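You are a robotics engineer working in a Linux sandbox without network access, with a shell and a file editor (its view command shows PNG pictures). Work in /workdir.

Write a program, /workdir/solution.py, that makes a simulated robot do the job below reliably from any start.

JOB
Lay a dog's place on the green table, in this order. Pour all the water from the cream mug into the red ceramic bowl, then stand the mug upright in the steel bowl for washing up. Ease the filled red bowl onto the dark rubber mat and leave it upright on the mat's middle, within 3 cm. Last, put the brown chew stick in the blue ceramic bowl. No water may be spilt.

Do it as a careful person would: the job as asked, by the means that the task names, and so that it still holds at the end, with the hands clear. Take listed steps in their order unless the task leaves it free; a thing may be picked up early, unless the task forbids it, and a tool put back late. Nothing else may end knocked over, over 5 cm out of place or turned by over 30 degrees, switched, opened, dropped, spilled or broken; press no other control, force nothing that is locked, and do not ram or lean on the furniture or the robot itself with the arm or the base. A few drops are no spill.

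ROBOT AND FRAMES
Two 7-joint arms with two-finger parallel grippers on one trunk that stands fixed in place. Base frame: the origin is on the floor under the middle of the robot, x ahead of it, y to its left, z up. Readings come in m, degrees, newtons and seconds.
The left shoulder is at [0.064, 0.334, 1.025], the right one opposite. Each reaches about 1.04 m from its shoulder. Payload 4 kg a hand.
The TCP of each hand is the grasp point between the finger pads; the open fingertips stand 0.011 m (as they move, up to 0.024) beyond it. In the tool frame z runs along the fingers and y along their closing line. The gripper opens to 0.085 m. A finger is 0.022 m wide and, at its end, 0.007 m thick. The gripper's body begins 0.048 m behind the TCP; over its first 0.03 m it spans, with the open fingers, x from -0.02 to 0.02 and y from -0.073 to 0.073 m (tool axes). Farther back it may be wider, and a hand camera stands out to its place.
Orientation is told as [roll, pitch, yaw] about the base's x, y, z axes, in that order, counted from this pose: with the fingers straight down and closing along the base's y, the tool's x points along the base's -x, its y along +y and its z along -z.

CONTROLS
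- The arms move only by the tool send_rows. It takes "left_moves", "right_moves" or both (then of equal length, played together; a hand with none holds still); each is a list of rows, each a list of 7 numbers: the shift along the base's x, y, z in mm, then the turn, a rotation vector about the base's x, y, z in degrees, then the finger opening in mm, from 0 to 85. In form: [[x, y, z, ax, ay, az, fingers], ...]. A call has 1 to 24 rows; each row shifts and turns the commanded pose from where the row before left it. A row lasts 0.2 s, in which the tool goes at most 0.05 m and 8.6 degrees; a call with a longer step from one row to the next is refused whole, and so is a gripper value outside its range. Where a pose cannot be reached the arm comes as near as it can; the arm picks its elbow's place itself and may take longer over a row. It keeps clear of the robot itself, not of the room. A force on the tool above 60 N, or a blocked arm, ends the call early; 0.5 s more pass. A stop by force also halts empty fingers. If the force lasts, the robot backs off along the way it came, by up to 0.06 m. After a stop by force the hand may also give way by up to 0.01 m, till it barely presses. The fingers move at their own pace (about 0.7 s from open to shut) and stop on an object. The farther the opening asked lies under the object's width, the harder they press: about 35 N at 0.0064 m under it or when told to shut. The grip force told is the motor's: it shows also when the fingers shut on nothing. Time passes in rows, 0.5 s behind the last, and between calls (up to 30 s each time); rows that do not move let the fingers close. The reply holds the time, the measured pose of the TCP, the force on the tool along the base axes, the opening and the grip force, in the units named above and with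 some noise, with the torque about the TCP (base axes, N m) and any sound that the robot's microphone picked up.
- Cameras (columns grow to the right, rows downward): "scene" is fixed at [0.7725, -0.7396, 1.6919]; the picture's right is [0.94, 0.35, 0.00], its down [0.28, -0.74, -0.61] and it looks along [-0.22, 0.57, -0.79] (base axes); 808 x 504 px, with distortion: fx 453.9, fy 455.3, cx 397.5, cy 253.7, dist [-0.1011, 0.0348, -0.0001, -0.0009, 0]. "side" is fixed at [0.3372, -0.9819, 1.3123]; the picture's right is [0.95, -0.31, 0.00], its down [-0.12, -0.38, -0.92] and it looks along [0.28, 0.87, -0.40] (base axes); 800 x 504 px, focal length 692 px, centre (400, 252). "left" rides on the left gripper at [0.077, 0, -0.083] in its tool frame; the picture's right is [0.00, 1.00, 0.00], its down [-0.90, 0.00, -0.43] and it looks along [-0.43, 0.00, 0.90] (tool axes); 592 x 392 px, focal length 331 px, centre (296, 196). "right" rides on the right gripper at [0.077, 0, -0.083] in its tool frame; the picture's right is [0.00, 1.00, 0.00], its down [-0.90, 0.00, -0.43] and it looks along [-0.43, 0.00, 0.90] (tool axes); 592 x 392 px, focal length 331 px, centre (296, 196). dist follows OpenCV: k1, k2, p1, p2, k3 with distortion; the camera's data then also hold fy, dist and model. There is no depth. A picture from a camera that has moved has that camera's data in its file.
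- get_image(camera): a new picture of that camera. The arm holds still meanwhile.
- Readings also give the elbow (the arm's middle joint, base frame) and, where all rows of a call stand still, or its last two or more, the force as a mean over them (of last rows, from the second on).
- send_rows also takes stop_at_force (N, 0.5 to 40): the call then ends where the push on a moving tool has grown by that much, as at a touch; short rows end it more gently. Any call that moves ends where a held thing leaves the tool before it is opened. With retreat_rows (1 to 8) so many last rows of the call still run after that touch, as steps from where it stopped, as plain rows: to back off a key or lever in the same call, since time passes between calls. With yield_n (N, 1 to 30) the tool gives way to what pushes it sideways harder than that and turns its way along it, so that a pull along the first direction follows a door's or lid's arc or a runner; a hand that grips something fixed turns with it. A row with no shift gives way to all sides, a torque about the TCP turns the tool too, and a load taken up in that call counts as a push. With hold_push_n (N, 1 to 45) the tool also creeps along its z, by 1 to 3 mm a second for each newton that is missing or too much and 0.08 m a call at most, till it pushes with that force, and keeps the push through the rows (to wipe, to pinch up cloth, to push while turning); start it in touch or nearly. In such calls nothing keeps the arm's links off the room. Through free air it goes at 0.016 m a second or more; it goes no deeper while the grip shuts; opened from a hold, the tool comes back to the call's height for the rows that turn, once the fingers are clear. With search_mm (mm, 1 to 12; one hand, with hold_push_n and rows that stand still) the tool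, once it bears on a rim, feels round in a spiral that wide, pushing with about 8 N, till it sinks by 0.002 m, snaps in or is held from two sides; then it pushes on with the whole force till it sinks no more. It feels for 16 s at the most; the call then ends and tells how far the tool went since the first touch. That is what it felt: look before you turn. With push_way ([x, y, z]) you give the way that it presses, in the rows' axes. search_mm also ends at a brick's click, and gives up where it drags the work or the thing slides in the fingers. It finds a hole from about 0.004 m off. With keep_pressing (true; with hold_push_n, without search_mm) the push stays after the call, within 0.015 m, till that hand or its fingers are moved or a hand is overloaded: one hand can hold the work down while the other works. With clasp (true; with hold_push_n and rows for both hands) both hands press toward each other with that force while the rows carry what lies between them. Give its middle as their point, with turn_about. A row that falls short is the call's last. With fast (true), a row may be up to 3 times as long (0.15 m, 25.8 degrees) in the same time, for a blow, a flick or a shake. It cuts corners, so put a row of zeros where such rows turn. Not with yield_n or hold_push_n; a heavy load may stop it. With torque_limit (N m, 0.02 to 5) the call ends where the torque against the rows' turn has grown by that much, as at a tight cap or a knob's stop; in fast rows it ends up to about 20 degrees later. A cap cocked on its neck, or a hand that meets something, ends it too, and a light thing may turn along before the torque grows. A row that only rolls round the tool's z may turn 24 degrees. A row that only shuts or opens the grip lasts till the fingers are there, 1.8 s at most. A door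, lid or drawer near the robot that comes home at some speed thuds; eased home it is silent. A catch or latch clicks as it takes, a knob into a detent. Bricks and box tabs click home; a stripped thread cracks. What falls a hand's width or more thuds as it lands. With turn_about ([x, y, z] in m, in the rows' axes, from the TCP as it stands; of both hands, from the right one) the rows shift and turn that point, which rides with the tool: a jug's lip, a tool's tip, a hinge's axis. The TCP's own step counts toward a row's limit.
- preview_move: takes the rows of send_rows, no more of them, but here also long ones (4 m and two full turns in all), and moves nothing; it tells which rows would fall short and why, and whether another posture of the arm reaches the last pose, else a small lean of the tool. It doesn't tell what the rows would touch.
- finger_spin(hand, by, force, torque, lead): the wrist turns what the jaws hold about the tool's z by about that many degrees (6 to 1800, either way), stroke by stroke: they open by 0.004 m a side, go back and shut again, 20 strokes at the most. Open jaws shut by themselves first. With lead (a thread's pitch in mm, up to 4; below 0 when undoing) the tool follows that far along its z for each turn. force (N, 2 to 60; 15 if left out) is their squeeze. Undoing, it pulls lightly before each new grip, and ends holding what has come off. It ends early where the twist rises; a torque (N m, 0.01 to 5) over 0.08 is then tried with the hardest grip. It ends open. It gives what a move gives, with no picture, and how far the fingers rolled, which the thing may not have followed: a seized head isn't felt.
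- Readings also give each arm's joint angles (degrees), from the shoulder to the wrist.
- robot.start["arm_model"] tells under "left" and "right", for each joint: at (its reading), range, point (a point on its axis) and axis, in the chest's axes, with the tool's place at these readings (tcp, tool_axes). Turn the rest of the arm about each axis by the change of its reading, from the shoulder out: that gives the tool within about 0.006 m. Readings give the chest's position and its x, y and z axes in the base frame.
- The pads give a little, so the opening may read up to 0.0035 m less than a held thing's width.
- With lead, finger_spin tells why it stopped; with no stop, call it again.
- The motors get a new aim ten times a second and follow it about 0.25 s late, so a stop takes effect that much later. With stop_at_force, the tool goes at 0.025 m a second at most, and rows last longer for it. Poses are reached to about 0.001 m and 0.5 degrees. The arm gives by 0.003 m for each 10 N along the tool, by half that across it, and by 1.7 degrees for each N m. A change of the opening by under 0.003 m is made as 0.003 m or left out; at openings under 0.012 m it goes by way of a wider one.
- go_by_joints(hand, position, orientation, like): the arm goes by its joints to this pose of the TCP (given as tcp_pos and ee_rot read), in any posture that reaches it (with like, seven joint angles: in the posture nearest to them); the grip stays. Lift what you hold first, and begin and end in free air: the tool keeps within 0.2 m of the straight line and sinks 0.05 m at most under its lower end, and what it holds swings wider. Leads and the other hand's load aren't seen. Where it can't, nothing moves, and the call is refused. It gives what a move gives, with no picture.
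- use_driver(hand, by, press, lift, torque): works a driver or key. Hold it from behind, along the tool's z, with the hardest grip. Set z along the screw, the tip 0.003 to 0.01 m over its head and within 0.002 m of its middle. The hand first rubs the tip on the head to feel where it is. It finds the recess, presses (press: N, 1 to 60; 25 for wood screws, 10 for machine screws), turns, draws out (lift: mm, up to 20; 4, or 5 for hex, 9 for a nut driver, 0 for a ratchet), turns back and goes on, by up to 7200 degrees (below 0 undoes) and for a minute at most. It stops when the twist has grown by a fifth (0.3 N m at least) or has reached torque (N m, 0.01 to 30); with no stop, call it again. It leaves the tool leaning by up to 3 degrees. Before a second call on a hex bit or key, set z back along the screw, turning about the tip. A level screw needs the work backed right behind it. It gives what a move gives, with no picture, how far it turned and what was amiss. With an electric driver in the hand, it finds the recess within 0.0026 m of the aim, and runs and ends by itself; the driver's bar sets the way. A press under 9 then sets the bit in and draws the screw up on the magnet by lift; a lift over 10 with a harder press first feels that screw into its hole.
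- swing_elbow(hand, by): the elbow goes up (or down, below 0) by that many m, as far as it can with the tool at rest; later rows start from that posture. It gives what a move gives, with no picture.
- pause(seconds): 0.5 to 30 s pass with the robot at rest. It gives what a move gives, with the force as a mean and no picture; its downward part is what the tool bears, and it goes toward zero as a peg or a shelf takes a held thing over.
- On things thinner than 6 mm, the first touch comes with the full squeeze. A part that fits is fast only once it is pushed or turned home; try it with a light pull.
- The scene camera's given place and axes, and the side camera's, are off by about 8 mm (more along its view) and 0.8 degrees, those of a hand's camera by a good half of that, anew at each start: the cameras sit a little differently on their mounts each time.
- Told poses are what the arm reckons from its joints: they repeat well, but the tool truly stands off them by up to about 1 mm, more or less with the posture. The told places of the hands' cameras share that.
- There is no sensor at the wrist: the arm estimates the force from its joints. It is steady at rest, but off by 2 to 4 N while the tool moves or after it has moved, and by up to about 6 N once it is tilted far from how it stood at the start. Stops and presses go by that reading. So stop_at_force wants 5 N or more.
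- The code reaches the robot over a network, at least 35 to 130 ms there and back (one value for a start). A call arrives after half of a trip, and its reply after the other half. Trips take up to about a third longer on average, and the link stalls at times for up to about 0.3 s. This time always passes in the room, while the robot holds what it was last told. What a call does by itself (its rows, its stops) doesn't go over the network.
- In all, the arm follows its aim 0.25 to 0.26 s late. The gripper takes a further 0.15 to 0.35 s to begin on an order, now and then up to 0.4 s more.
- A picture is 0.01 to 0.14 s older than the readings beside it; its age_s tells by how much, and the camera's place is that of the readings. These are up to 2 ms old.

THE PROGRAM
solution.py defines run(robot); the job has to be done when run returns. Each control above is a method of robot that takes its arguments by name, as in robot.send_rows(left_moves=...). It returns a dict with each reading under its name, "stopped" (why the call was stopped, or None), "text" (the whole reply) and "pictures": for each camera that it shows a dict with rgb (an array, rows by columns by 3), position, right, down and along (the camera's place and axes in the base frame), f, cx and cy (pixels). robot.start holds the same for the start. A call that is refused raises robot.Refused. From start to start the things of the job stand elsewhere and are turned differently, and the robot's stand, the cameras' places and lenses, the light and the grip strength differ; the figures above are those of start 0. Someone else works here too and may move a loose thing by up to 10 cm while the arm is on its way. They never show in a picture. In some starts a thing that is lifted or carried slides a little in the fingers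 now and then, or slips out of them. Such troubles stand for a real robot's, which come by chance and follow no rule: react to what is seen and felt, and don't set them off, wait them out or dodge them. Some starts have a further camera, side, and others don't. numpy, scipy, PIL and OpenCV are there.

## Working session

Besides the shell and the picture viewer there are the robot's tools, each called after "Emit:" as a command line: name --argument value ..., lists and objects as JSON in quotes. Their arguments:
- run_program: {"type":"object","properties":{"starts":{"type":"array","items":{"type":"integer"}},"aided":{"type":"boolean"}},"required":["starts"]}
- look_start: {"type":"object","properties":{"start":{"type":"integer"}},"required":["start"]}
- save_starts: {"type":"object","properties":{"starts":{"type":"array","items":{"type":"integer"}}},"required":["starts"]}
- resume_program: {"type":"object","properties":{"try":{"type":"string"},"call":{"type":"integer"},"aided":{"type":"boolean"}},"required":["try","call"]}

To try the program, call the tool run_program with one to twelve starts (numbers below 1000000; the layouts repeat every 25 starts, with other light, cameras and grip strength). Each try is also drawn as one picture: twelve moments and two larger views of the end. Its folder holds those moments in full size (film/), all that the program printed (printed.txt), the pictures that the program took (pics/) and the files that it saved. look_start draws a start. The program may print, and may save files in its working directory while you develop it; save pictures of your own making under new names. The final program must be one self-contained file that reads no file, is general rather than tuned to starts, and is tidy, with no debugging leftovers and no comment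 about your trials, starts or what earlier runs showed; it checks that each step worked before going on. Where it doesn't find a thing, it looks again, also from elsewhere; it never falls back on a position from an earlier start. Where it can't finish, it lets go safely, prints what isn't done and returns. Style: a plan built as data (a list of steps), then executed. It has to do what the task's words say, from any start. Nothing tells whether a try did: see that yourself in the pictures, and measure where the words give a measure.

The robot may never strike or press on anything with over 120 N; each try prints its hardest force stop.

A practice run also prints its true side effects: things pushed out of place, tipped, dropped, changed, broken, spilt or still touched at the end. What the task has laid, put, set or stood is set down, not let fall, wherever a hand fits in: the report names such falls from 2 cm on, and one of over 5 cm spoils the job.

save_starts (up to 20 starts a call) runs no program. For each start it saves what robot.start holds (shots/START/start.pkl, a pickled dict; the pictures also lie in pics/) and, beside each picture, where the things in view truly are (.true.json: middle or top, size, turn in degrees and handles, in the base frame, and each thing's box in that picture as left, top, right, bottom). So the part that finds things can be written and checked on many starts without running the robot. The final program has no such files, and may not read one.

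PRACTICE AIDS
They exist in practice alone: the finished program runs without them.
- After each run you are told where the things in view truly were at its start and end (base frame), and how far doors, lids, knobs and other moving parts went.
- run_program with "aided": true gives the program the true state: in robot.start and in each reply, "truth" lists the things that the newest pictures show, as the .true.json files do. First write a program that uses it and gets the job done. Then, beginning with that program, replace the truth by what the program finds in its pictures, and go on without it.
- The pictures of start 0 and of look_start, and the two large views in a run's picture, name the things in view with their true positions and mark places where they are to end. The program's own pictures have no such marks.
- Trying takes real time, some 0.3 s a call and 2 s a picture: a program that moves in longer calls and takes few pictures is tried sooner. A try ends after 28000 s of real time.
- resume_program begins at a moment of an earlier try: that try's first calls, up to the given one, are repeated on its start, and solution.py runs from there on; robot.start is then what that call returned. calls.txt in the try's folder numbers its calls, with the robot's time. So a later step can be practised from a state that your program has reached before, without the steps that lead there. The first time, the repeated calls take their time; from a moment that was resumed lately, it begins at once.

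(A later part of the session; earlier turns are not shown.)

```bash
cd /workdir; ls; ls dev runs; cat build.sh; cat dev/p0_head.py
```

```text
__pycache__
build.sh
clean.py
dev
lay.py
mont.py
pics
pm.py
runs
shots
solution.py
start0
summ.py
t1.py
t2.py
t3.py
t4.py
t5.py
v
dev:
base.py
devwrap.py
e1.py
e2.py
e3.py
elib.py
kin.py
p0_head.py
p1_see.py
p2_plan.py
p3_job.py

runs:
002_start0
003_start0
004_start0
005_start1
#!/bin/sh
cd /workdir
cat dev/p0_head.py dev/p1_see.py dev/p2_plan.py dev/p3_job.py > clean.py
if [ "$1" = final ]; then cp clean.py solution.py; else cat clean.py dev/devwrap.py > solution.py; fi
python3 -m py_compile solution.py
"""Lay a dog's place: pour the mug into the red bowl, stand the mug in the steel bowl,
ease the red bowl onto the mat and put the chew stick in the blue bowl.

Lengths are in metres and angles in degrees (joint angles in radians). A pose is a 4 x 4 matrix
in the base frame. Every motion is first rehearsed on a model of the arm and of the room.
"""
from dataclasses import dataclass, field, replace
from itertools import product
from typing import Callable

import cv2
import numpy as np
from scipy.optimize import least_squares
from scipy.spatial.transform import Rotation

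HANDS = ("right", "left")
TABLE_Z = 0.80
OPEN = 0.085


@dataclass(frozen=True)
class Vessel:
    """An upright round thing."""
    radius: float
    foot_radius: float
    height: float
    floor: float


VESSELS = {
    "mug": Vessel(0.039, 0.038, 0.094, 0.006),
    "red bowl": Vessel(0.075, 0.052, 0.045, 0.005),
    "blue bowl": Vessel(0.075, 0.052, 0.045, 0.005),
    "steel bowl": Vessel(0.080, 0.056, 0.048, 0.002),
}
MUG, BOWL = VESSELS["mug"], VESSELS["red bowl"]
HANDLE_REACH = 0.077
BOWL_FLARE = 28.0
MAT_SIZE = (0.26, 0.19, 0.002)
STICK_SIZE = (0.12, 0.016, 0.016)


class Setback(Exception):
    """A step did not go as planned; it may be tried again."""


class Impossible(Exception):
    """The job cannot be taken any further."""


# ---------------------------------------------------------------- geometry

def shift(x=0.0, y=0.0, z=0.0):
    pose = np.eye(4)
    pose[:3, 3] = x, y, z
    return pose


def turn(axis, degrees):
    i, j = {"x": (1, 2), "y": (2, 0), "z": (0, 1)}[axis]
    c, s = np.cos(np.radians(degrees)), np.sin(np.radians(degrees))
    pose = np.eye(4)
    pose[i, i], pose[i, j], pose[j, i], pose[j, j] = c, -s, s, c
    return pose


def standing(xy, height=0.0, yaw=0.0):
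    """The pose of an upright thing whose foot is `height` above the table."""
    return shift(xy[0], xy[1], TABLE_Z + height) @ turn("z", yaw)


def leaning(lean):
    """Fingers down, then leant toward +x, with the hand's camera on the upper side."""
    return turn("y", -lean) @ turn("x", 180)


def raised(pose, height):
    return shift(z=height) @ pose


def carry_points(pose, points):
    return np.asarray(points) @ np.swapaxes(pose[..., :3, :3], -1, -2) + pose[..., None, :3, 3]


def wrap(degrees, period=360.0):
    return (degrees + period / 2) % period - period / 2


def heading(degrees):
    return np.stack([np.cos(np.radians(degrees)), np.sin(np.radians(degrees))], axis=-1)


def bearing(vector):
    return np.degrees(np.arctan2(vector[1], vector[0]))


def yaw_of(pose):
    return bearing(pose[:2, 0])


def tilt_of(pose):
    return np.degrees(np.arccos(np.clip(pose[2, 2], -1, 1)))


def distance(a, b):
    return float(np.linalg.norm(np.asarray(a) - b))


def ring(radius, z=0.0, count=72):
    return np.c_[radius * heading(np.arange(count) * 360 / count), np.full(count, z)]


class Path:
    """Straight moves and shortest turns through a list of poses."""

    def __init__(self, poses):
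        self.poses = np.array(poses)
        axes = self.poses[:, :3, :3]
        self.shifts = np.diff(self.poses[:, :3, 3], axis=0)
        self.turns = Rotation.from_matrix(axes[1:] @ axes[:-1].transpose(0, 2, 1)).as_rotvec()

    def durations(self, speed, turn_speed):
        return np.maximum(np.linalg.norm(self.shifts, axis=1) / speed,
                          np.degrees(np.linalg.norm(self.turns, axis=1)) / turn_speed) + 1e-9

    def at(self, times, durations):
        index = np.interp(times, np.r_[0, np.cumsum(durations)], np.arange(len(self.poses)))
        leg = np.minimum(index.astype(int), len(durations) - 1)
        part = (index - leg)[:, None]
        poses = self.poses[leg]
        poses[:, :3, :3] = Rotation.from_rotvec(self.turns[leg] * part).as_matrix() @ poses[:, :3, :3]
        poses[:, :3, 3] += self.shifts[leg] * part
        return poses

    def steps(self, length=0.035, angle=9.0):
        durations = self.durations(length, angle)
        count = int(np.ceil(durations.sum()))
        return self.at(np.arange(1, count + 1) * durations.sum() / count, durations)
```

```bash
cd /workdir; cat dev/p1_see.py
```

```text
# ---------------------------------------------------------------- seeing

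def ramp(values, low, high):
    return np.clip((values - low) / (high - low), 0, 1)


def chroma(rgb):
    """The logarithms of red over green and of blue over green."""
    logs = np.log(rgb + 4)
    return logs[..., [0, 2]] - logs[..., [1]]


def white_point(rgb):
    """The chroma that grey things have in a camera."""
    values = chroma(cv2.blur(rgb.astype(np.float32), (5, 5)))[rgb.mean(axis=2) > 25]
    white = np.zeros(2, np.float32)
    for _ in range(4):
        near = values[np.linalg.norm(values - white, axis=1) < 0.08]
        white = np.median(near, axis=0) if len(near) else white
    return white


def colour_maps(rgb, white):
    """For each colour, how surely (0 to 1) each pixel has it."""
    red, blue = np.moveaxis(chroma(rgb) - white, -1, 0)
    hue = np.degrees(np.arctan2(-blue, red))
    strength = np.hypot(red, blue)
    glare = ramp(rgb[..., 1], 200, 225)
    return {
        "green": ramp(-red, 0.04, 0.10) * ramp(-blue, -0.04, 0.02),
        "grey": 1 - ramp(strength, 0.07, 0.13),
        "cream": np.maximum(ramp(strength, 0.05, 0.09) * ramp(hue, 42, 54) * ramp(hue, 110, 95), glare),
        "brown": ramp(strength, 0.15, 0.27) * ramp(hue, 18, 26) * ramp(hue, 66, 56),
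        "red": ramp(red, 0.25, 0.50) * ramp(hue, 24, 16),
        "blue": ramp(blue, 0.08, 0.20),
    }


class View:
    """One picture, with the camera's place and the pixels that the robot itself hides."""

    def __init__(self, camera, picture, white, mount):
        self.camera, self.mount = camera, mount
        self.told = np.eye(4)
        self.told[:3] = np.column_stack([picture[key] for key in ("right", "down", "along", "position")])
        self.focal = np.array([picture["f"], picture.get("fy", picture["f"])])
        self.centre = np.array([picture["cx"], picture["cy"]]) - 0.5
        self.distortion = np.asarray(picture.get("dist", np.zeros(5)), float)
        self.rgb = cv2.GaussianBlur(picture["rgb"].astype(np.float32), (0, 0), 0.8)
        self.colours = colour_maps(self.rgb, white)
        self.clear = np.ones(self.rgb.shape[:2], np.float32)

    def pose(self, mount=None):
        """The camera's pose, corrected by how it sits on its mount (a shift and a rotation vector)."""
        mount = self.mount if mount is None else mount
        correction = shift(*mount[:3])
        correction[:3, :3] = cv2.Rodrigues(mount[3:].copy())[0]
        return self.told @ correction

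    @property
    def eye(self):
        return self.pose()[:3, 3]

    def project(self, points, mount=None):
        pose = self.pose(mount)
        local = (points - pose[:3, 3]) @ pose[:3, :3]
        flat = np.clip(local[..., :2] / np.maximum(local[..., 2:], 1e-3), -2, 2)
        if self.distortion.any():
            k1, k2, p1, p2, k3 = self.distortion
            x, y = flat[..., 0], flat[..., 1]
            r2 = x * x + y * y
            scale = np.maximum(1 + r2 * (k1 + r2 * (k2 + r2 * k3)), 0.7)
            flat = np.stack([x * scale + 2 * p1 * x * y + p2 * (r2 + 2 * x * x),
                             y * scale + p1 * (r2 + 2 * y * y) + 2 * p2 * x * y], axis=-1)
        return self.centre + self.focal * flat

    def without(self, points):
        """The clear pixels, less what the hull of the points covers."""
        hull = cv2.convexHull(np.round(self.project(points)).astype(np.int32))
        return cv2.fillConvexPoly(self.clear.copy(), hull, 0)

    def hide(self, balls):
        """Mark what balls (x, y, z, radius) cover as not seen."""
        eye, along = self.eye, self.pose()[:3, 2]
        for *centre, radius in balls:
            if (centre - eye) @ along > radius:
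                across = np.linalg.svd((centre - eye)[None])[2][1:]
                self.clear = self.without(centre + ring(radius, count=16)[:, :2] @ across)

    def sample(self, image, points):
        """The image's values at a two-dimensional array of points in the room."""
        pixels = self.project(points).astype(np.float32)
        return cv2.remap(image, pixels[..., 0], pixels[..., 1], cv2.INTER_LINEAR)

    def pixel_size(self, point):
        return distance(point, self.eye) / self.focal[0]


def at_height(xy, z):
    return np.concatenate([xy, np.full(xy.shape[:-1] + (1,), z)], axis=-1)


def grid(low, high, step):
    return np.stack(np.meshgrid(*(np.arange(a, b, step) for a, b in zip(low, high)), indexing="ij"), axis=-1)


@dataclass(frozen=True)
class Shape:
    """A thing's outline: points of its top and foot with their outward normals, and how it is searched."""
    colour: str
    height: float
    top: np.ndarray
    foot: np.ndarray
    normals: np.ndarray
    inset: float
    step: float
    yaws: tuple = (0.0,)

    def hull(self, margin):
        """Points around the thing, in its own frame."""
        return np.r_[at_height(self.top + margin * self.normals, self.height),
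                     at_height(self.foot + margin * self.normals, 0.0)]

    def outline(self, places, eye, lift=0.0):
        """The silhouette from the eye at places (x, y, yaw), laid into the plane of the thing's top."""
        cos, sin = heading(places[:, 2]).T
        turned = np.array([[cos, sin], [-sin, cos]]).transpose(2, 0, 1)
        top, foot = (points @ turned + places[:, None, :2] for points in (self.top, self.foot))
        normals = self.normals @ turned
        above = eye[2] - TABLE_Z - lift
        foot = eye[:2] + (foot - eye[:2]) * (above - self.height) / above
        on_top = ((top - foot) * normals).sum(axis=-1) >= 0
        return np.where(on_top[..., None], top, foot), normals, on_top


def round_shape(colour, vessel, mirror=False):
    """A mirroring vessel's outside shows the table, so that only its rim counts."""
    normals = ring(1.0, count=48)[:, :2]
    foot = 0.0 if mirror else vessel.foot_radius
    return Shape(colour, vessel.height, vessel.radius * normals, foot * normals, normals, 0.005, 0.005)


def box_shape(colour, size, counts, inset, step):
    points, normals = [], []
    for axis, sign in product((0, 1), (-1, 1)):
        for part in np.linspace(-0.45, 0.45, counts[axis]) * (0.5 if counts[axis] < 5 else 1):
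            normal = sign * np.eye(2)[axis]
            points.append(normal * size[axis] / 2 + np.eye(2)[1 - axis] * part * size[1 - axis])
            normals.append(normal)
    points = np.array(points)
    return Shape(colour, size[2], points, points, np.array(normals), inset, step, tuple(np.arange(0.0, 180, 5)))


SHAPES = {
    "mug": round_shape("cream", MUG),
    "red bowl": round_shape("red", BOWL),
    "blue bowl": round_shape("blue", VESSELS["blue bowl"]),
    "steel bowl": round_shape("grey", VESSELS["steel bowl"], mirror=True),
    "mat": box_shape("grey", MAT_SIZE, (10, 12), 0.010, 0.010),
    "stick": box_shape("brown", STICK_SIZE, (4, 12), 0.005, 0.004),
}


def outline_scores(view, shape, centres, lift=0.0):
    """For each yaw and centre: how well the outline has the thing's colour inside and another outside."""
    z, cell = TABLE_Z + lift + shape.height, 0.002
    low, high = centres.min(axis=(0, 1)) - 0.19, centres.max(axis=(0, 1)) + 0.19
    plane = at_height(grid(low, high, cell), z)
    colour, clear = view.sample(view.colours[shape.colour], plane), view.sample(view.clear, plane)

    def cells(points):
        index = np.clip(np.round((points - low) / cell).astype(int), 0, np.array(colour.shape) - 1)
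        return index[..., 0], index[..., 1]

    span = 2 * int(np.abs(shape.top).max(axis=0).min() / cell) + 1
    likely = cv2.blur(colour, (span, span))[cells(centres)] > 0.08
    scores = np.zeros((len(shape.yaws), *likely.shape))
    for index, yaw in enumerate(shape.yaws):
        points, normals, _ = shape.outline(at_height(centres[likely], yaw), view.eye, lift)
        inner, outer = cells(points - normals * shape.inset), cells(points + normals * (shape.inset + 0.001))
        match = colour[inner] * (1 - colour[outer])
        scores[index][likely] = (clear[inner] * clear[outer] * (match - 0.25)).mean(axis=1) / 0.75
    return scores


def edge_offsets(view, colour, points, normals, reach):
    """How far along their normals the picture's edges lie from the points, and how plain each edge is."""
    unit = view.pixel_size(points.mean(axis=0)) / 3
    count, band = int(reach / unit) + 1, 7
    along = np.arange(-count - band - 4, count + band + 5) * unit
    line = points[:, None] + along[:, None] * normals[:, None]
    sums = np.cumsum(view.sample(view.colours[colour], line), axis=1)
    inner = (sums[:, band:-band] - sums[:, :-2 * band]) / band
    outer = (sums[:, 2 * band:] - sums[:, band:-band]) / band
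    contrast = (inner - outer)[:, 4:-4]
    change = np.linalg.norm(np.gradient(np.sqrt(view.sample(view.rgb, line)), axis=1), axis=2)
    rows = np.arange(len(points))[:, None]
    window = contrast.argmax(axis=1)[:, None] + band + 4 + np.arange(-4, 5)
    peak = np.take_along_axis(window, change[rows, window].argmax(axis=1)[:, None], axis=1) + np.arange(-2, 3)
    weights = change[rows, peak] - change[rows, peak].min(axis=1, keepdims=True) + 1e-6
    clear = view.sample(view.clear, line)[rows, window].min(axis=1) > 0.99
    return (along[peak] * weights).sum(axis=1) / weights.sum(axis=1), ramp(contrast.max(axis=1), 0.25, 0.6) * clear


@dataclass
class Sighting:
    """A thing's outline fitted to one picture."""
    view: View
    place: np.ndarray
    z: float
    pixel: np.ndarray
    spread: float
    share: float
    weights: np.ndarray


def fit_outline(view, shape, place, lift=0.0):
    """Fit the outline to the edges near a place; None if too little of it is there."""
    place, z, swell = np.array(place, float), TABLE_Z + lift + shape.height, 0.0
    pixel = view.pixel_size(np.r_[place[:2], z])
    turns = len(shape.yaws) > 1
    for reach in (1.5 * shape.step, 0.003, 0.0015):
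        points, normals, on_top = (part[0] for part in shape.outline(place[None], view.eye, lift))
        offsets, plain = edge_offsets(view, shape.colour, at_height(points + swell * normals, z),
                                      at_height(normals, 0.0), reach + pixel)
        arms = points - place[:2]
        swing = np.radians(arms[:, 0] * normals[:, 1] - arms[:, 1] * normals[:, 0]) * turns
        design = np.column_stack([normals, swing, np.ones(len(points))])
        restraint = np.diag([0.01, 0.01, 1e-8, 1.0])
        misses = offsets - np.median(offsets)
        for tolerance in np.geomspace(reach, 0.0004, 6) + 0.6 * pixel:
            weights = plain * np.where(on_top, 1.0, 0.3) / (1 + (misses / tolerance) ** 2) ** 2
            square = design.T @ (design * weights[:, None]) + restraint
            change = np.linalg.solve(square, design.T @ (weights * offsets) - [0, 0, 0, swell])
            misses = offsets - design @ change
        place, swell = place + change[:3], swell + change[3]
    fitting = (plain > 0.5) & (np.abs(misses) < 0.001 + pixel)
    visible = view.sample(view.clear, at_height(points, z)[None])[0] > 0.99
    if fitting.mean() < 0.25 or fitting.sum() < 0.45 * visible.sum() or abs(swell) > 0.003 + pixel:
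        return None
    looseness = np.sqrt(np.linalg.eigvalsh(np.linalg.inv(square)[:2, :2])[-1])
    return Sighting(view, place, z, view.project(np.r_[place[:2], z]), looseness * (pixel + 0.0004), fitting.mean(), fitting)


def sight_near(view, shape, xy, radius, lift=0.0):
    """The best fit of a shape within a radius of a spot, or None."""
    centres = grid(np.asarray(xy) - radius, np.asarray(xy) + radius + 1e-6, shape.step)
    scores = outline_scores(view, shape, centres, lift)
    yaw, i, j = np.unravel_index(scores.argmax(), scores.shape)
    return fit_outline(view, shape, (*centres[i, j], shape.yaws[yaw]), lift) if scores.max() > 0.12 else None


def search(views, shape, table, lift=0.0):
    """Where on the table the views together see a shape best, and that score."""
    centres = grid(table[0] - 0.01, table[1] + 0.01, shape.step)
    slack = np.ones((2 * int(0.012 / shape.step) + 1,) * 2, np.uint8)
    total = sum(cv2.blur(cv2.dilate(outline_scores(view, shape, centres, lift).max(axis=0), slack), (3, 3))
                for view in views)
    return centres[np.unravel_index(total.argmax(), total.shape)], total.max()


def handle_direction(views, xy, lift=0.0):
    """The way the mug's handle points, from where cream stands out beside the mug's body."""
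    arc = np.radians(np.linspace(-50, 50, 9))
    profile = np.c_[MUG.radius + 0.033 * np.cos(arc), 0.052 + 0.033 * np.sin(arc)]
    yaws = np.arange(0.0, 360, 3)
    total = np.zeros(len(yaws))
    for view, centre in zip(views, xy):
        clear = view.without(carry_points(standing(centre, lift), SHAPES["mug"].hull(0.002)))
        points = np.concatenate([centre + profile[:, :1] * heading(yaws)[:, None],
                                 np.tile(TABLE_Z + lift + profile[:, 1:], (len(yaws), 1, 1))], axis=2)
        aside = at_height(0.015 * heading(yaws + 90), 0.0)[:, None]
        cream = view.colours["cream"]
        flanks = (view.sample(cream * clear, points + aside) + view.sample(cream * clear, points - aside)) / 2
        total += (view.sample(clear, points) * (view.sample(cream, points) - 0.3 - 0.5 * flanks)).mean(axis=1)
    total = sum(np.roll(total, step) for step in range(-2, 3)) / 5
    return yaws[total.argmax()], total.max()


def table_outline(views):
    """The green top's near right and far left corners, or None."""
    cell = 0.005
    centres = grid((0.1, -0.9), (1.4, 1.0), cell)
    plane = at_height(centres, TABLE_Z)
    green = np.max([view.sample(view.colours["green"] * view.clear, plane) for view in views], axis=0)
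    mask = cv2.morphologyEx((cv2.blur(green, (3, 3)) > 0.6).astype(np.uint8), cv2.MORPH_OPEN, np.ones((7, 7), np.uint8))
    count, labels, stats, _ = cv2.connectedComponentsWithStats(mask)
    if count < 2 or stats[1:, cv2.CC_STAT_AREA].max() * cell ** 2 < 0.05:
        return None
    top = labels == 1 + stats[1:, cv2.CC_STAT_AREA].argmax()
    rows, columns = (np.flatnonzero(top.sum(axis=axis) * cell > 0.12) for axis in (1, 0))
    return np.array([centres[rows[0], columns[0]] - 0.008, centres[rows[-1], columns[-1]] + 0.008])


def other_things(views, table, places):
    """Posts (x, y, radius, top) round whatever else stands on the table."""
    cell = 0.005
    centres = grid(table[0] + 0.02, table[1] - 0.02, cell)
    plane = at_height(centres, TABLE_Z)
    covered, bare = np.zeros(centres.shape[:2], bool), np.zeros(centres.shape[:2], bool)
    for view in views:
        clear = np.min([view.clear] + [view.without(carry_points(standing(place, 0, place[2]), SHAPES[name].hull(0.008)))
                                       for name, place in places.items()], axis=0)
        seen = view.sample(clear, plane) > 0.9
        green = cv2.blur(view.sample(view.colours["green"], plane), (3, 3)) > 0.5
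        covered, bare = covered | (seen & ~green), bare | (seen & green)
    mask, posts = np.pad(covered & ~bare, 1).astype(np.uint8), []
    while (depth := cv2.distanceTransform(mask, cv2.DIST_L2, 5)).max() * cell > 0.025:
        i, j = np.unravel_index(depth.argmax(), depth.shape)
        radius = depth[i, j] * cell + 0.02
        posts.append((*centres[i - 1, j - 1], radius, TABLE_Z + 0.18))
        cv2.circle(mask, (int(j), int(i)), int(radius / cell), 0, -1)
    return posts


class Eyes:
    """Keeps track of where the things are, and learns from them how each camera sits on its mount."""

    def __init__(self, start):
        self.whites = {camera: white_point(picture["rgb"]) for camera, picture in start["pictures"].items()}
        self.mounts = {camera: np.zeros(6) for camera in self.whites}
        self.fixed_cameras = [camera for camera in self.whites if camera not in HANDS]
        self.places, self.stays, self.past_stays = {}, {}, []
        self.table, self.posts = None, []

    def view(self, camera, picture):
        return View(camera, picture, self.whites[camera], self.mounts[camera])

    def forget(self, name):
        """End the run of sightings of a thing that has left its place."""
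        if len(self.stays.get(name, ())) > 1:
            self.past_stays.append(self.stays[name])
        self.stays[name] = []

    def calibrate(self):
        """Fit the cameras' mounts and the things' places to all sightings together."""
        names = [name for name, stay in self.stays.items() if stay]
        stays = [self.stays[name] for name in names] + self.past_stays
        cameras = list(self.mounts)
        doubt = np.array([[0.004] * 3 + [0.008] * 3 if camera in HANDS else [0.010] * 3 + [0.014] * 3
                          for camera in cameras])
        by_view = {}
        for index, stay in enumerate(stays):
            for seen in stay:
                scale = seen.view.pixel_size(np.r_[seen.place[:2], seen.z]) / np.hypot(seen.spread, 0.0004)
                by_view.setdefault(seen.view, []).append((index, seen.z, *seen.pixel, scale))
        by_view = {view: np.array(rows) for view, rows in by_view.items()}

        def split(values):
            return values[:doubt.size].reshape(-1, 6), values[doubt.size:].reshape(-1, 2)

        def misses(values):
            mounts, spots = split(values)
            parts = [(mounts / doubt).ravel()]
            for view, rows in by_view.items():
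                pixels = view.project(np.c_[spots[rows[:, 0].astype(int)], rows[:, 1]], mounts[cameras.index(view.camera)])
                parts.append(np.arcsinh((pixels - rows[:, 2:4]) * rows[:, 4:]).ravel())
            return np.concatenate(parts)

        guess = np.r_[np.ravel(list(self.mounts.values())),
                      np.ravel([np.median([seen.place[:2] for seen in stay], axis=0) for stay in stays])]
        mounts, spots = split(least_squares(misses, guess, x_scale=0.005, max_nfev=40).x)
        for camera, mount in zip(cameras, mounts):
            self.mounts[camera][:] = mount
        for name, spot in zip(names, spots):
            self.places[name][:2] = spot

    def note(self, name, sightings, lift=0.0):
        """Take in new sightings of a thing."""
        surest = min(sightings, key=lambda seen: seen.spread)
        if name not in self.places or distance(surest.place[:2], self.places[name][:2]) > 0.003 + 3 * surest.spread:
            self.forget(name)
            self.places[name] = surest.place.copy()
        if name == "mug":
            yaw, plain = handle_direction([seen.view for seen in sightings], [seen.place[:2] for seen in sightings], lift)
            self.places[name][2] = yaw if plain > 0.15 else self.places[name][2]
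        elif surest.share > 0.6:
            self.places[name][2] += wrap(surest.place[2] - self.places[name][2], 180)
        self.stays[name] += sightings

    def survey(self, views, lifts, earlier=()):
        """Search the whole table for the things named in lifts; return those that were not found."""
        missing = []
        for name, lift in lifts.items():
            xy, score = search(views, SHAPES[name], self.table, lift)
            sightings = [seen for view in views if (seen := sight_near(view, SHAPES[name], xy, 0.03, lift))]
            if score < 0.7 or not sightings:
                missing.append(name)
                continue
            sightings += [seen for view in earlier if (seen := sight_near(view, SHAPES[name], xy, 0.03, lift))]
            self.note(name, sightings, lift)
        if self.places:
            self.calibrate()
        return missing

    def follow(self, name, views, lift=0.0):
        """Find a thing again near its place; return how far it has moved, or None if no view shows it."""
        shape, before = SHAPES[name], self.places[name].copy()
        for radius, share in ((0.012, 0.25), (0.13, 0.45)):
            sightings = [seen for view in views
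                         if (seen := sight_near(view, shape, before[:2], radius, lift)) and seen.share >= share]
            if sightings:
                self.note(name, sightings, lift)
                self.calibrate()
                return distance(self.places[name][:2], before[:2])
        rim = carry_points(standing(before, lift, before[2]), at_height(shape.top, shape.height))
        if any(view.sample(view.clear, rim[None]).mean() > 0.6 for view in views if view.camera in HANDS):
            raise Setback(f"the {name} is no longer where it was")
        return None
```

```bash
cd /workdir; cat dev/p2_plan.py
```

```text
# ---------------------------------------------------------------- rehearsing motions

class Arm:
    """Kinematics of one arm, for many postures at once."""

    def __init__(self, start, hand):
        model = start["arm_model"][hand]
        chest, origin = np.array(start["chest axes"]).T, np.array(start["chest position"])
        self.hand = hand
        self.zero = np.radians(model["at"])
        self.low, self.high = np.radians(model["range"]).T
        self.points = np.array(model["point"]) @ chest.T + origin
        self.axes = np.array(model["axis"]) @ chest.T
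        self.axes /= np.linalg.norm(self.axes, axis=1, keepdims=True)
        self.cross = np.array([np.cross(np.eye(3), axis) for axis in self.axes])
        self.tcp = chest @ model["tcp"] + origin
        self.tool_axes = chest @ np.array(model["tool_axes"]).T
        self.shoulder = self.points[1]

    def frames(self, joints):
        """The tool's poses, and a point and the direction of each joint's axis."""
        count = len(joints)
        rotation, offset = np.tile(np.eye(3), (count, 1, 1)), np.zeros((count, 3))
        points, axes = np.empty((count, 7, 3)), np.empty((count, 7, 3))
        for j, cross in enumerate(self.cross):
            points[:, j] = rotation @ self.points[j] + offset
            axes[:, j] = rotation @ self.axes[j]
            angle = (joints[:, j] - self.zero[j])[:, None, None]
            rotation = rotation @ (np.eye(3) + np.sin(angle) * cross + (1 - np.cos(angle)) * (cross @ cross))
            offset = points[:, j] - rotation @ self.points[j]
        tools = np.tile(np.eye(4), (count, 1, 1))
        tools[:, :3, :3], tools[:, :3, 3] = rotation @ self.tool_axes, rotation @ self.tcp + offset
        return tools, points, axes

    def step(self, joints, goals):
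        """The least joint motion toward the goals, as the controller makes it, and the miss before it."""
        tools, points, axes = self.frames(joints)
        jacobian = np.concatenate([np.cross(axes, tools[:, None, :3, 3] - points), 0.3 * axes], axis=2)
        twist = np.cross(tools[:, :3, :3], goals[:, :3, :3], axis=1).sum(axis=2) / 2
        error = np.concatenate([goals[:, :3, 3] - tools[:, :3, 3], 0.3 * twist], axis=1)
        square = jacobian.transpose(0, 2, 1) @ jacobian + 2e-4 * np.eye(6)
        change = (jacobian @ np.linalg.solve(square, error[..., None]))[..., 0]
        change *= np.minimum(1, 0.4 / (np.abs(change).max(axis=1, keepdims=True) + 1e-9))
        return joints + change, np.linalg.norm(error, axis=1) + (np.einsum(
            "nij,nij->n", tools[:, :3, :3], goals[:, :3, :3]) < 1)

    def postures(self, goals, seeds=24):
        """For each goal, the distinct elbow-up postures that reach it."""
        goals = np.repeat(goals, seeds, axis=0)
        spread = np.random.default_rng(0).uniform(-1, 1, (len(goals), 7))
        joints = np.radians([0, 40, 0, 90, 0, 0, 0] + spread * [70, 30, 90, 30, 130, 100, 130])
        for _ in range(30):
            joints, miss = self.step(joints, goals)
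            joints = np.clip(wrap(joints, 2 * np.pi), self.low, self.high)
        found = []
        for group, misses in zip(joints.reshape(-1, seeds, 7), miss.reshape(-1, seeds)):
            distinct = []
            for posture in group[(misses < 1e-3) & (group[:, 1] > -0.2) & (np.abs(group[:, 2]) < 2.0)]:
                if all(np.abs(posture - other).max() > 0.35 for other in distinct):
                    distinct.append(posture)
            found.append(distinct)
        return found


def hand_balls(opening):
    """Balls (x, y, z, radius) in the tool frame that cover the hand; the first two are the finger tips."""
    half, advance = opening / 2, 0.013 * (1 - (opening / OPEN) ** 2)
    finger = [(half + 0.003, advance + 0.002, 0.009), (half + 0.008, advance - 0.020, 0.012),
              (half + 0.018, advance - 0.040, 0.015), (half / 2 + 0.036, advance / 2 - 0.058, 0.015),
              (0.058, -0.078, 0.016)]
    body = [(0, 0, -0.078, 0.03), (0, 0, -0.115, 0.045), (0.085, 0, -0.098, 0.021),
            (0.05, 0, -0.145, 0.04), (-0.045, 0, -0.098, 0.025)]
    wrist = [(0, 0, z, 0.048) for z in (-0.16, -0.21, -0.26, -0.31)]
    return np.array([(0, side * y, z, r) for y, z, r in finger for side in (-1, 1)] + body + wrist)


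def link_points(points):
    """Points along the upper arm and the forearm."""
    part = np.linspace(0, 1, 5)[None, :, None]
    return np.concatenate([points[:, [a]] * (1 - part) + points[:, [b]] * part for a, b in ((1, 3), (3, 5))], axis=1)


@dataclass
class Room:
    """What an arm has to keep clear of. Posts are upright cylinders (x, y, radius, top)."""
    table: np.ndarray
    posts: np.ndarray
    robot_balls: np.ndarray

    def clearance(self, centres, radii):
        """The gaps of balls to the things on the table, the wall and the furniture beside the table."""
        (_, right), (far, left) = self.table
        x, y, z = np.moveaxis(centres, -1, 0)
        gaps = np.minimum(far + 0.015 - x, np.hypot(np.maximum(far - 0.11 - x, 0), np.maximum(1.18 - z, 0)))
        gaps = np.minimum(gaps, np.hypot(np.maximum(np.minimum(y - right, left - y) + 0.07, 0), np.maximum(z - 0.94, 0)))
        for px, py, radius, top in self.posts:
            beside, above = np.hypot(x - px, y - py) - radius, z - top
            gaps = np.minimum(gaps, np.hypot(np.maximum(beside, 0), np.maximum(above, 0)))
        return gaps - radii


def ease(arm, room, joints, balls, load=None):
    """How comfortable postures are: 1 is roomy, 0 is at a joint's end or touching something.

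    load holds, for each posture, balls round the held thing in the tool frame.
    """
    tools, points, _ = arm.frames(joints)
    travel = np.degrees(np.minimum(joints - arm.low, arm.high - joints))
    travel[:, 3] = np.minimum(travel[:, 3], np.degrees(joints[:, 3]) - 8)
    hand, links = carry_points(tools, balls[:, :3]), link_points(points)
    bulky = balls[:, 3] > 0.02
    column = np.array([[*arm.shoulder[:2], z, 0.07] for z in (0.78, 0.86, 0.94, 1.02)])

    def gap(centres, radii, obstacles):
        spans = np.linalg.norm(centres[:, :, None] - obstacles[:, :3], axis=-1)
        return (spans - obstacles[:, 3] - np.reshape(radii, (-1, 1))).min(axis=(1, 2))

    measures = [
        np.ones(len(joints)),
        (travel.min(axis=1) - 2) / 15,
        (room.clearance(hand, balls[:, 3]) / np.where(bulky, 0.025, 0.010)).min(axis=1),
        (hand[:, bulky, 2] - balls[bulky, 3] - TABLE_Z).min(axis=1) / 0.02,
        room.clearance(links, 0.055).min(axis=1) / 0.04,
        (links[:, :, 2].min(axis=1) - TABLE_Z - 0.12) / 0.05,
        (gap(hand[:, bulky], balls[bulky, 3], np.r_[room.robot_balls, column]) - 0.02) / 0.04,
        (gap(links[:, 2:], 0.055, room.robot_balls) - 0.02) / 0.04]
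    if load is not None:
        measures.append(room.clearance(carry_points(tools, load[..., :3]), load[..., 3]).min(axis=1) / 0.012)
    return np.min(measures, axis=0)


@dataclass
class Course:
    """A rehearsed motion so far: where it ends, its tightest spot, its cost and the choices made.

    grasp is the tool's pose in the frame of the thing that is taken.
    """
    arm: Arm
    joints: np.ndarray
    pose: np.ndarray
    grasp: np.ndarray
    ease: float = 1.0
    cost: float = 0.0
    choices: dict = field(default_factory=dict)

    @property
    def thing(self):
        return self.pose @ np.linalg.inv(self.grasp)

    def __getitem__(self, name):
        return self.choices[name]


def best(courses, keep):
    """The best few courses, with two postures at most for the same motion."""
    kept, seen = [], {}
    for course in sorted(courses, key=lambda c: c.cost - c.ease):
        key = (course.arm.hand, course.pose.round(3).tobytes(), course.grasp.round(3).tobytes())
        seen[key] = seen.get(key, 0) + 1
        if seen[key] <= 2:
            kept.append(course)
    return kept[:keep]


def extend(courses, room, balls, options, load=None):
    """Rehearse each (tool poses, cost, choices) of options(course) after each course; keep the feasible ones."""
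    trials = [(course, Path([course.pose, *poses]).steps(), cost, choices)
              for course in courses for poses, cost, choices in options(course)]
    if not trials:
        return []
    arm = courses[0].arm
    joints = np.array([trial[0].joints for trial in trials])
    comfort = np.array([trial[0].ease for trial in trials])
    lengths = np.array([len(trial[1]) for trial in trials])
    if load is not None:
        centres = carry_points(np.linalg.inv([trial[0].grasp for trial in trials]), load[:, :3])
        load = np.concatenate([centres, np.broadcast_to(load[:, 3:], (len(trials), len(load), 1))], axis=2)
    for index in range(lengths.max()):
        live = np.flatnonzero((comfort > 0) & (lengths > index))
        if not len(live):
            break
        goals = np.array([trials[i][1][index] for i in live])
        moved = joints[live]
        for _ in range(3):
            moved, miss = arm.step(moved, goals)
        smooth = (32 - np.degrees(np.abs(moved - joints[live]).max(axis=1))) / 14
        roomy = ease(arm, room, moved, balls, None if load is None else load[live])
        comfort[live] = np.min([comfort[live], smooth, roomy, np.where(miss < 0.003, 1, -1)], axis=0)
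        joints[live] = moved
    return [replace(course, joints=q, pose=steps[-1], ease=c, cost=course.cost + cost, choices={**course.choices, **choices})
            for (course, steps, cost, choices), q, c in zip(trials, joints, comfort) if c > 0]
```

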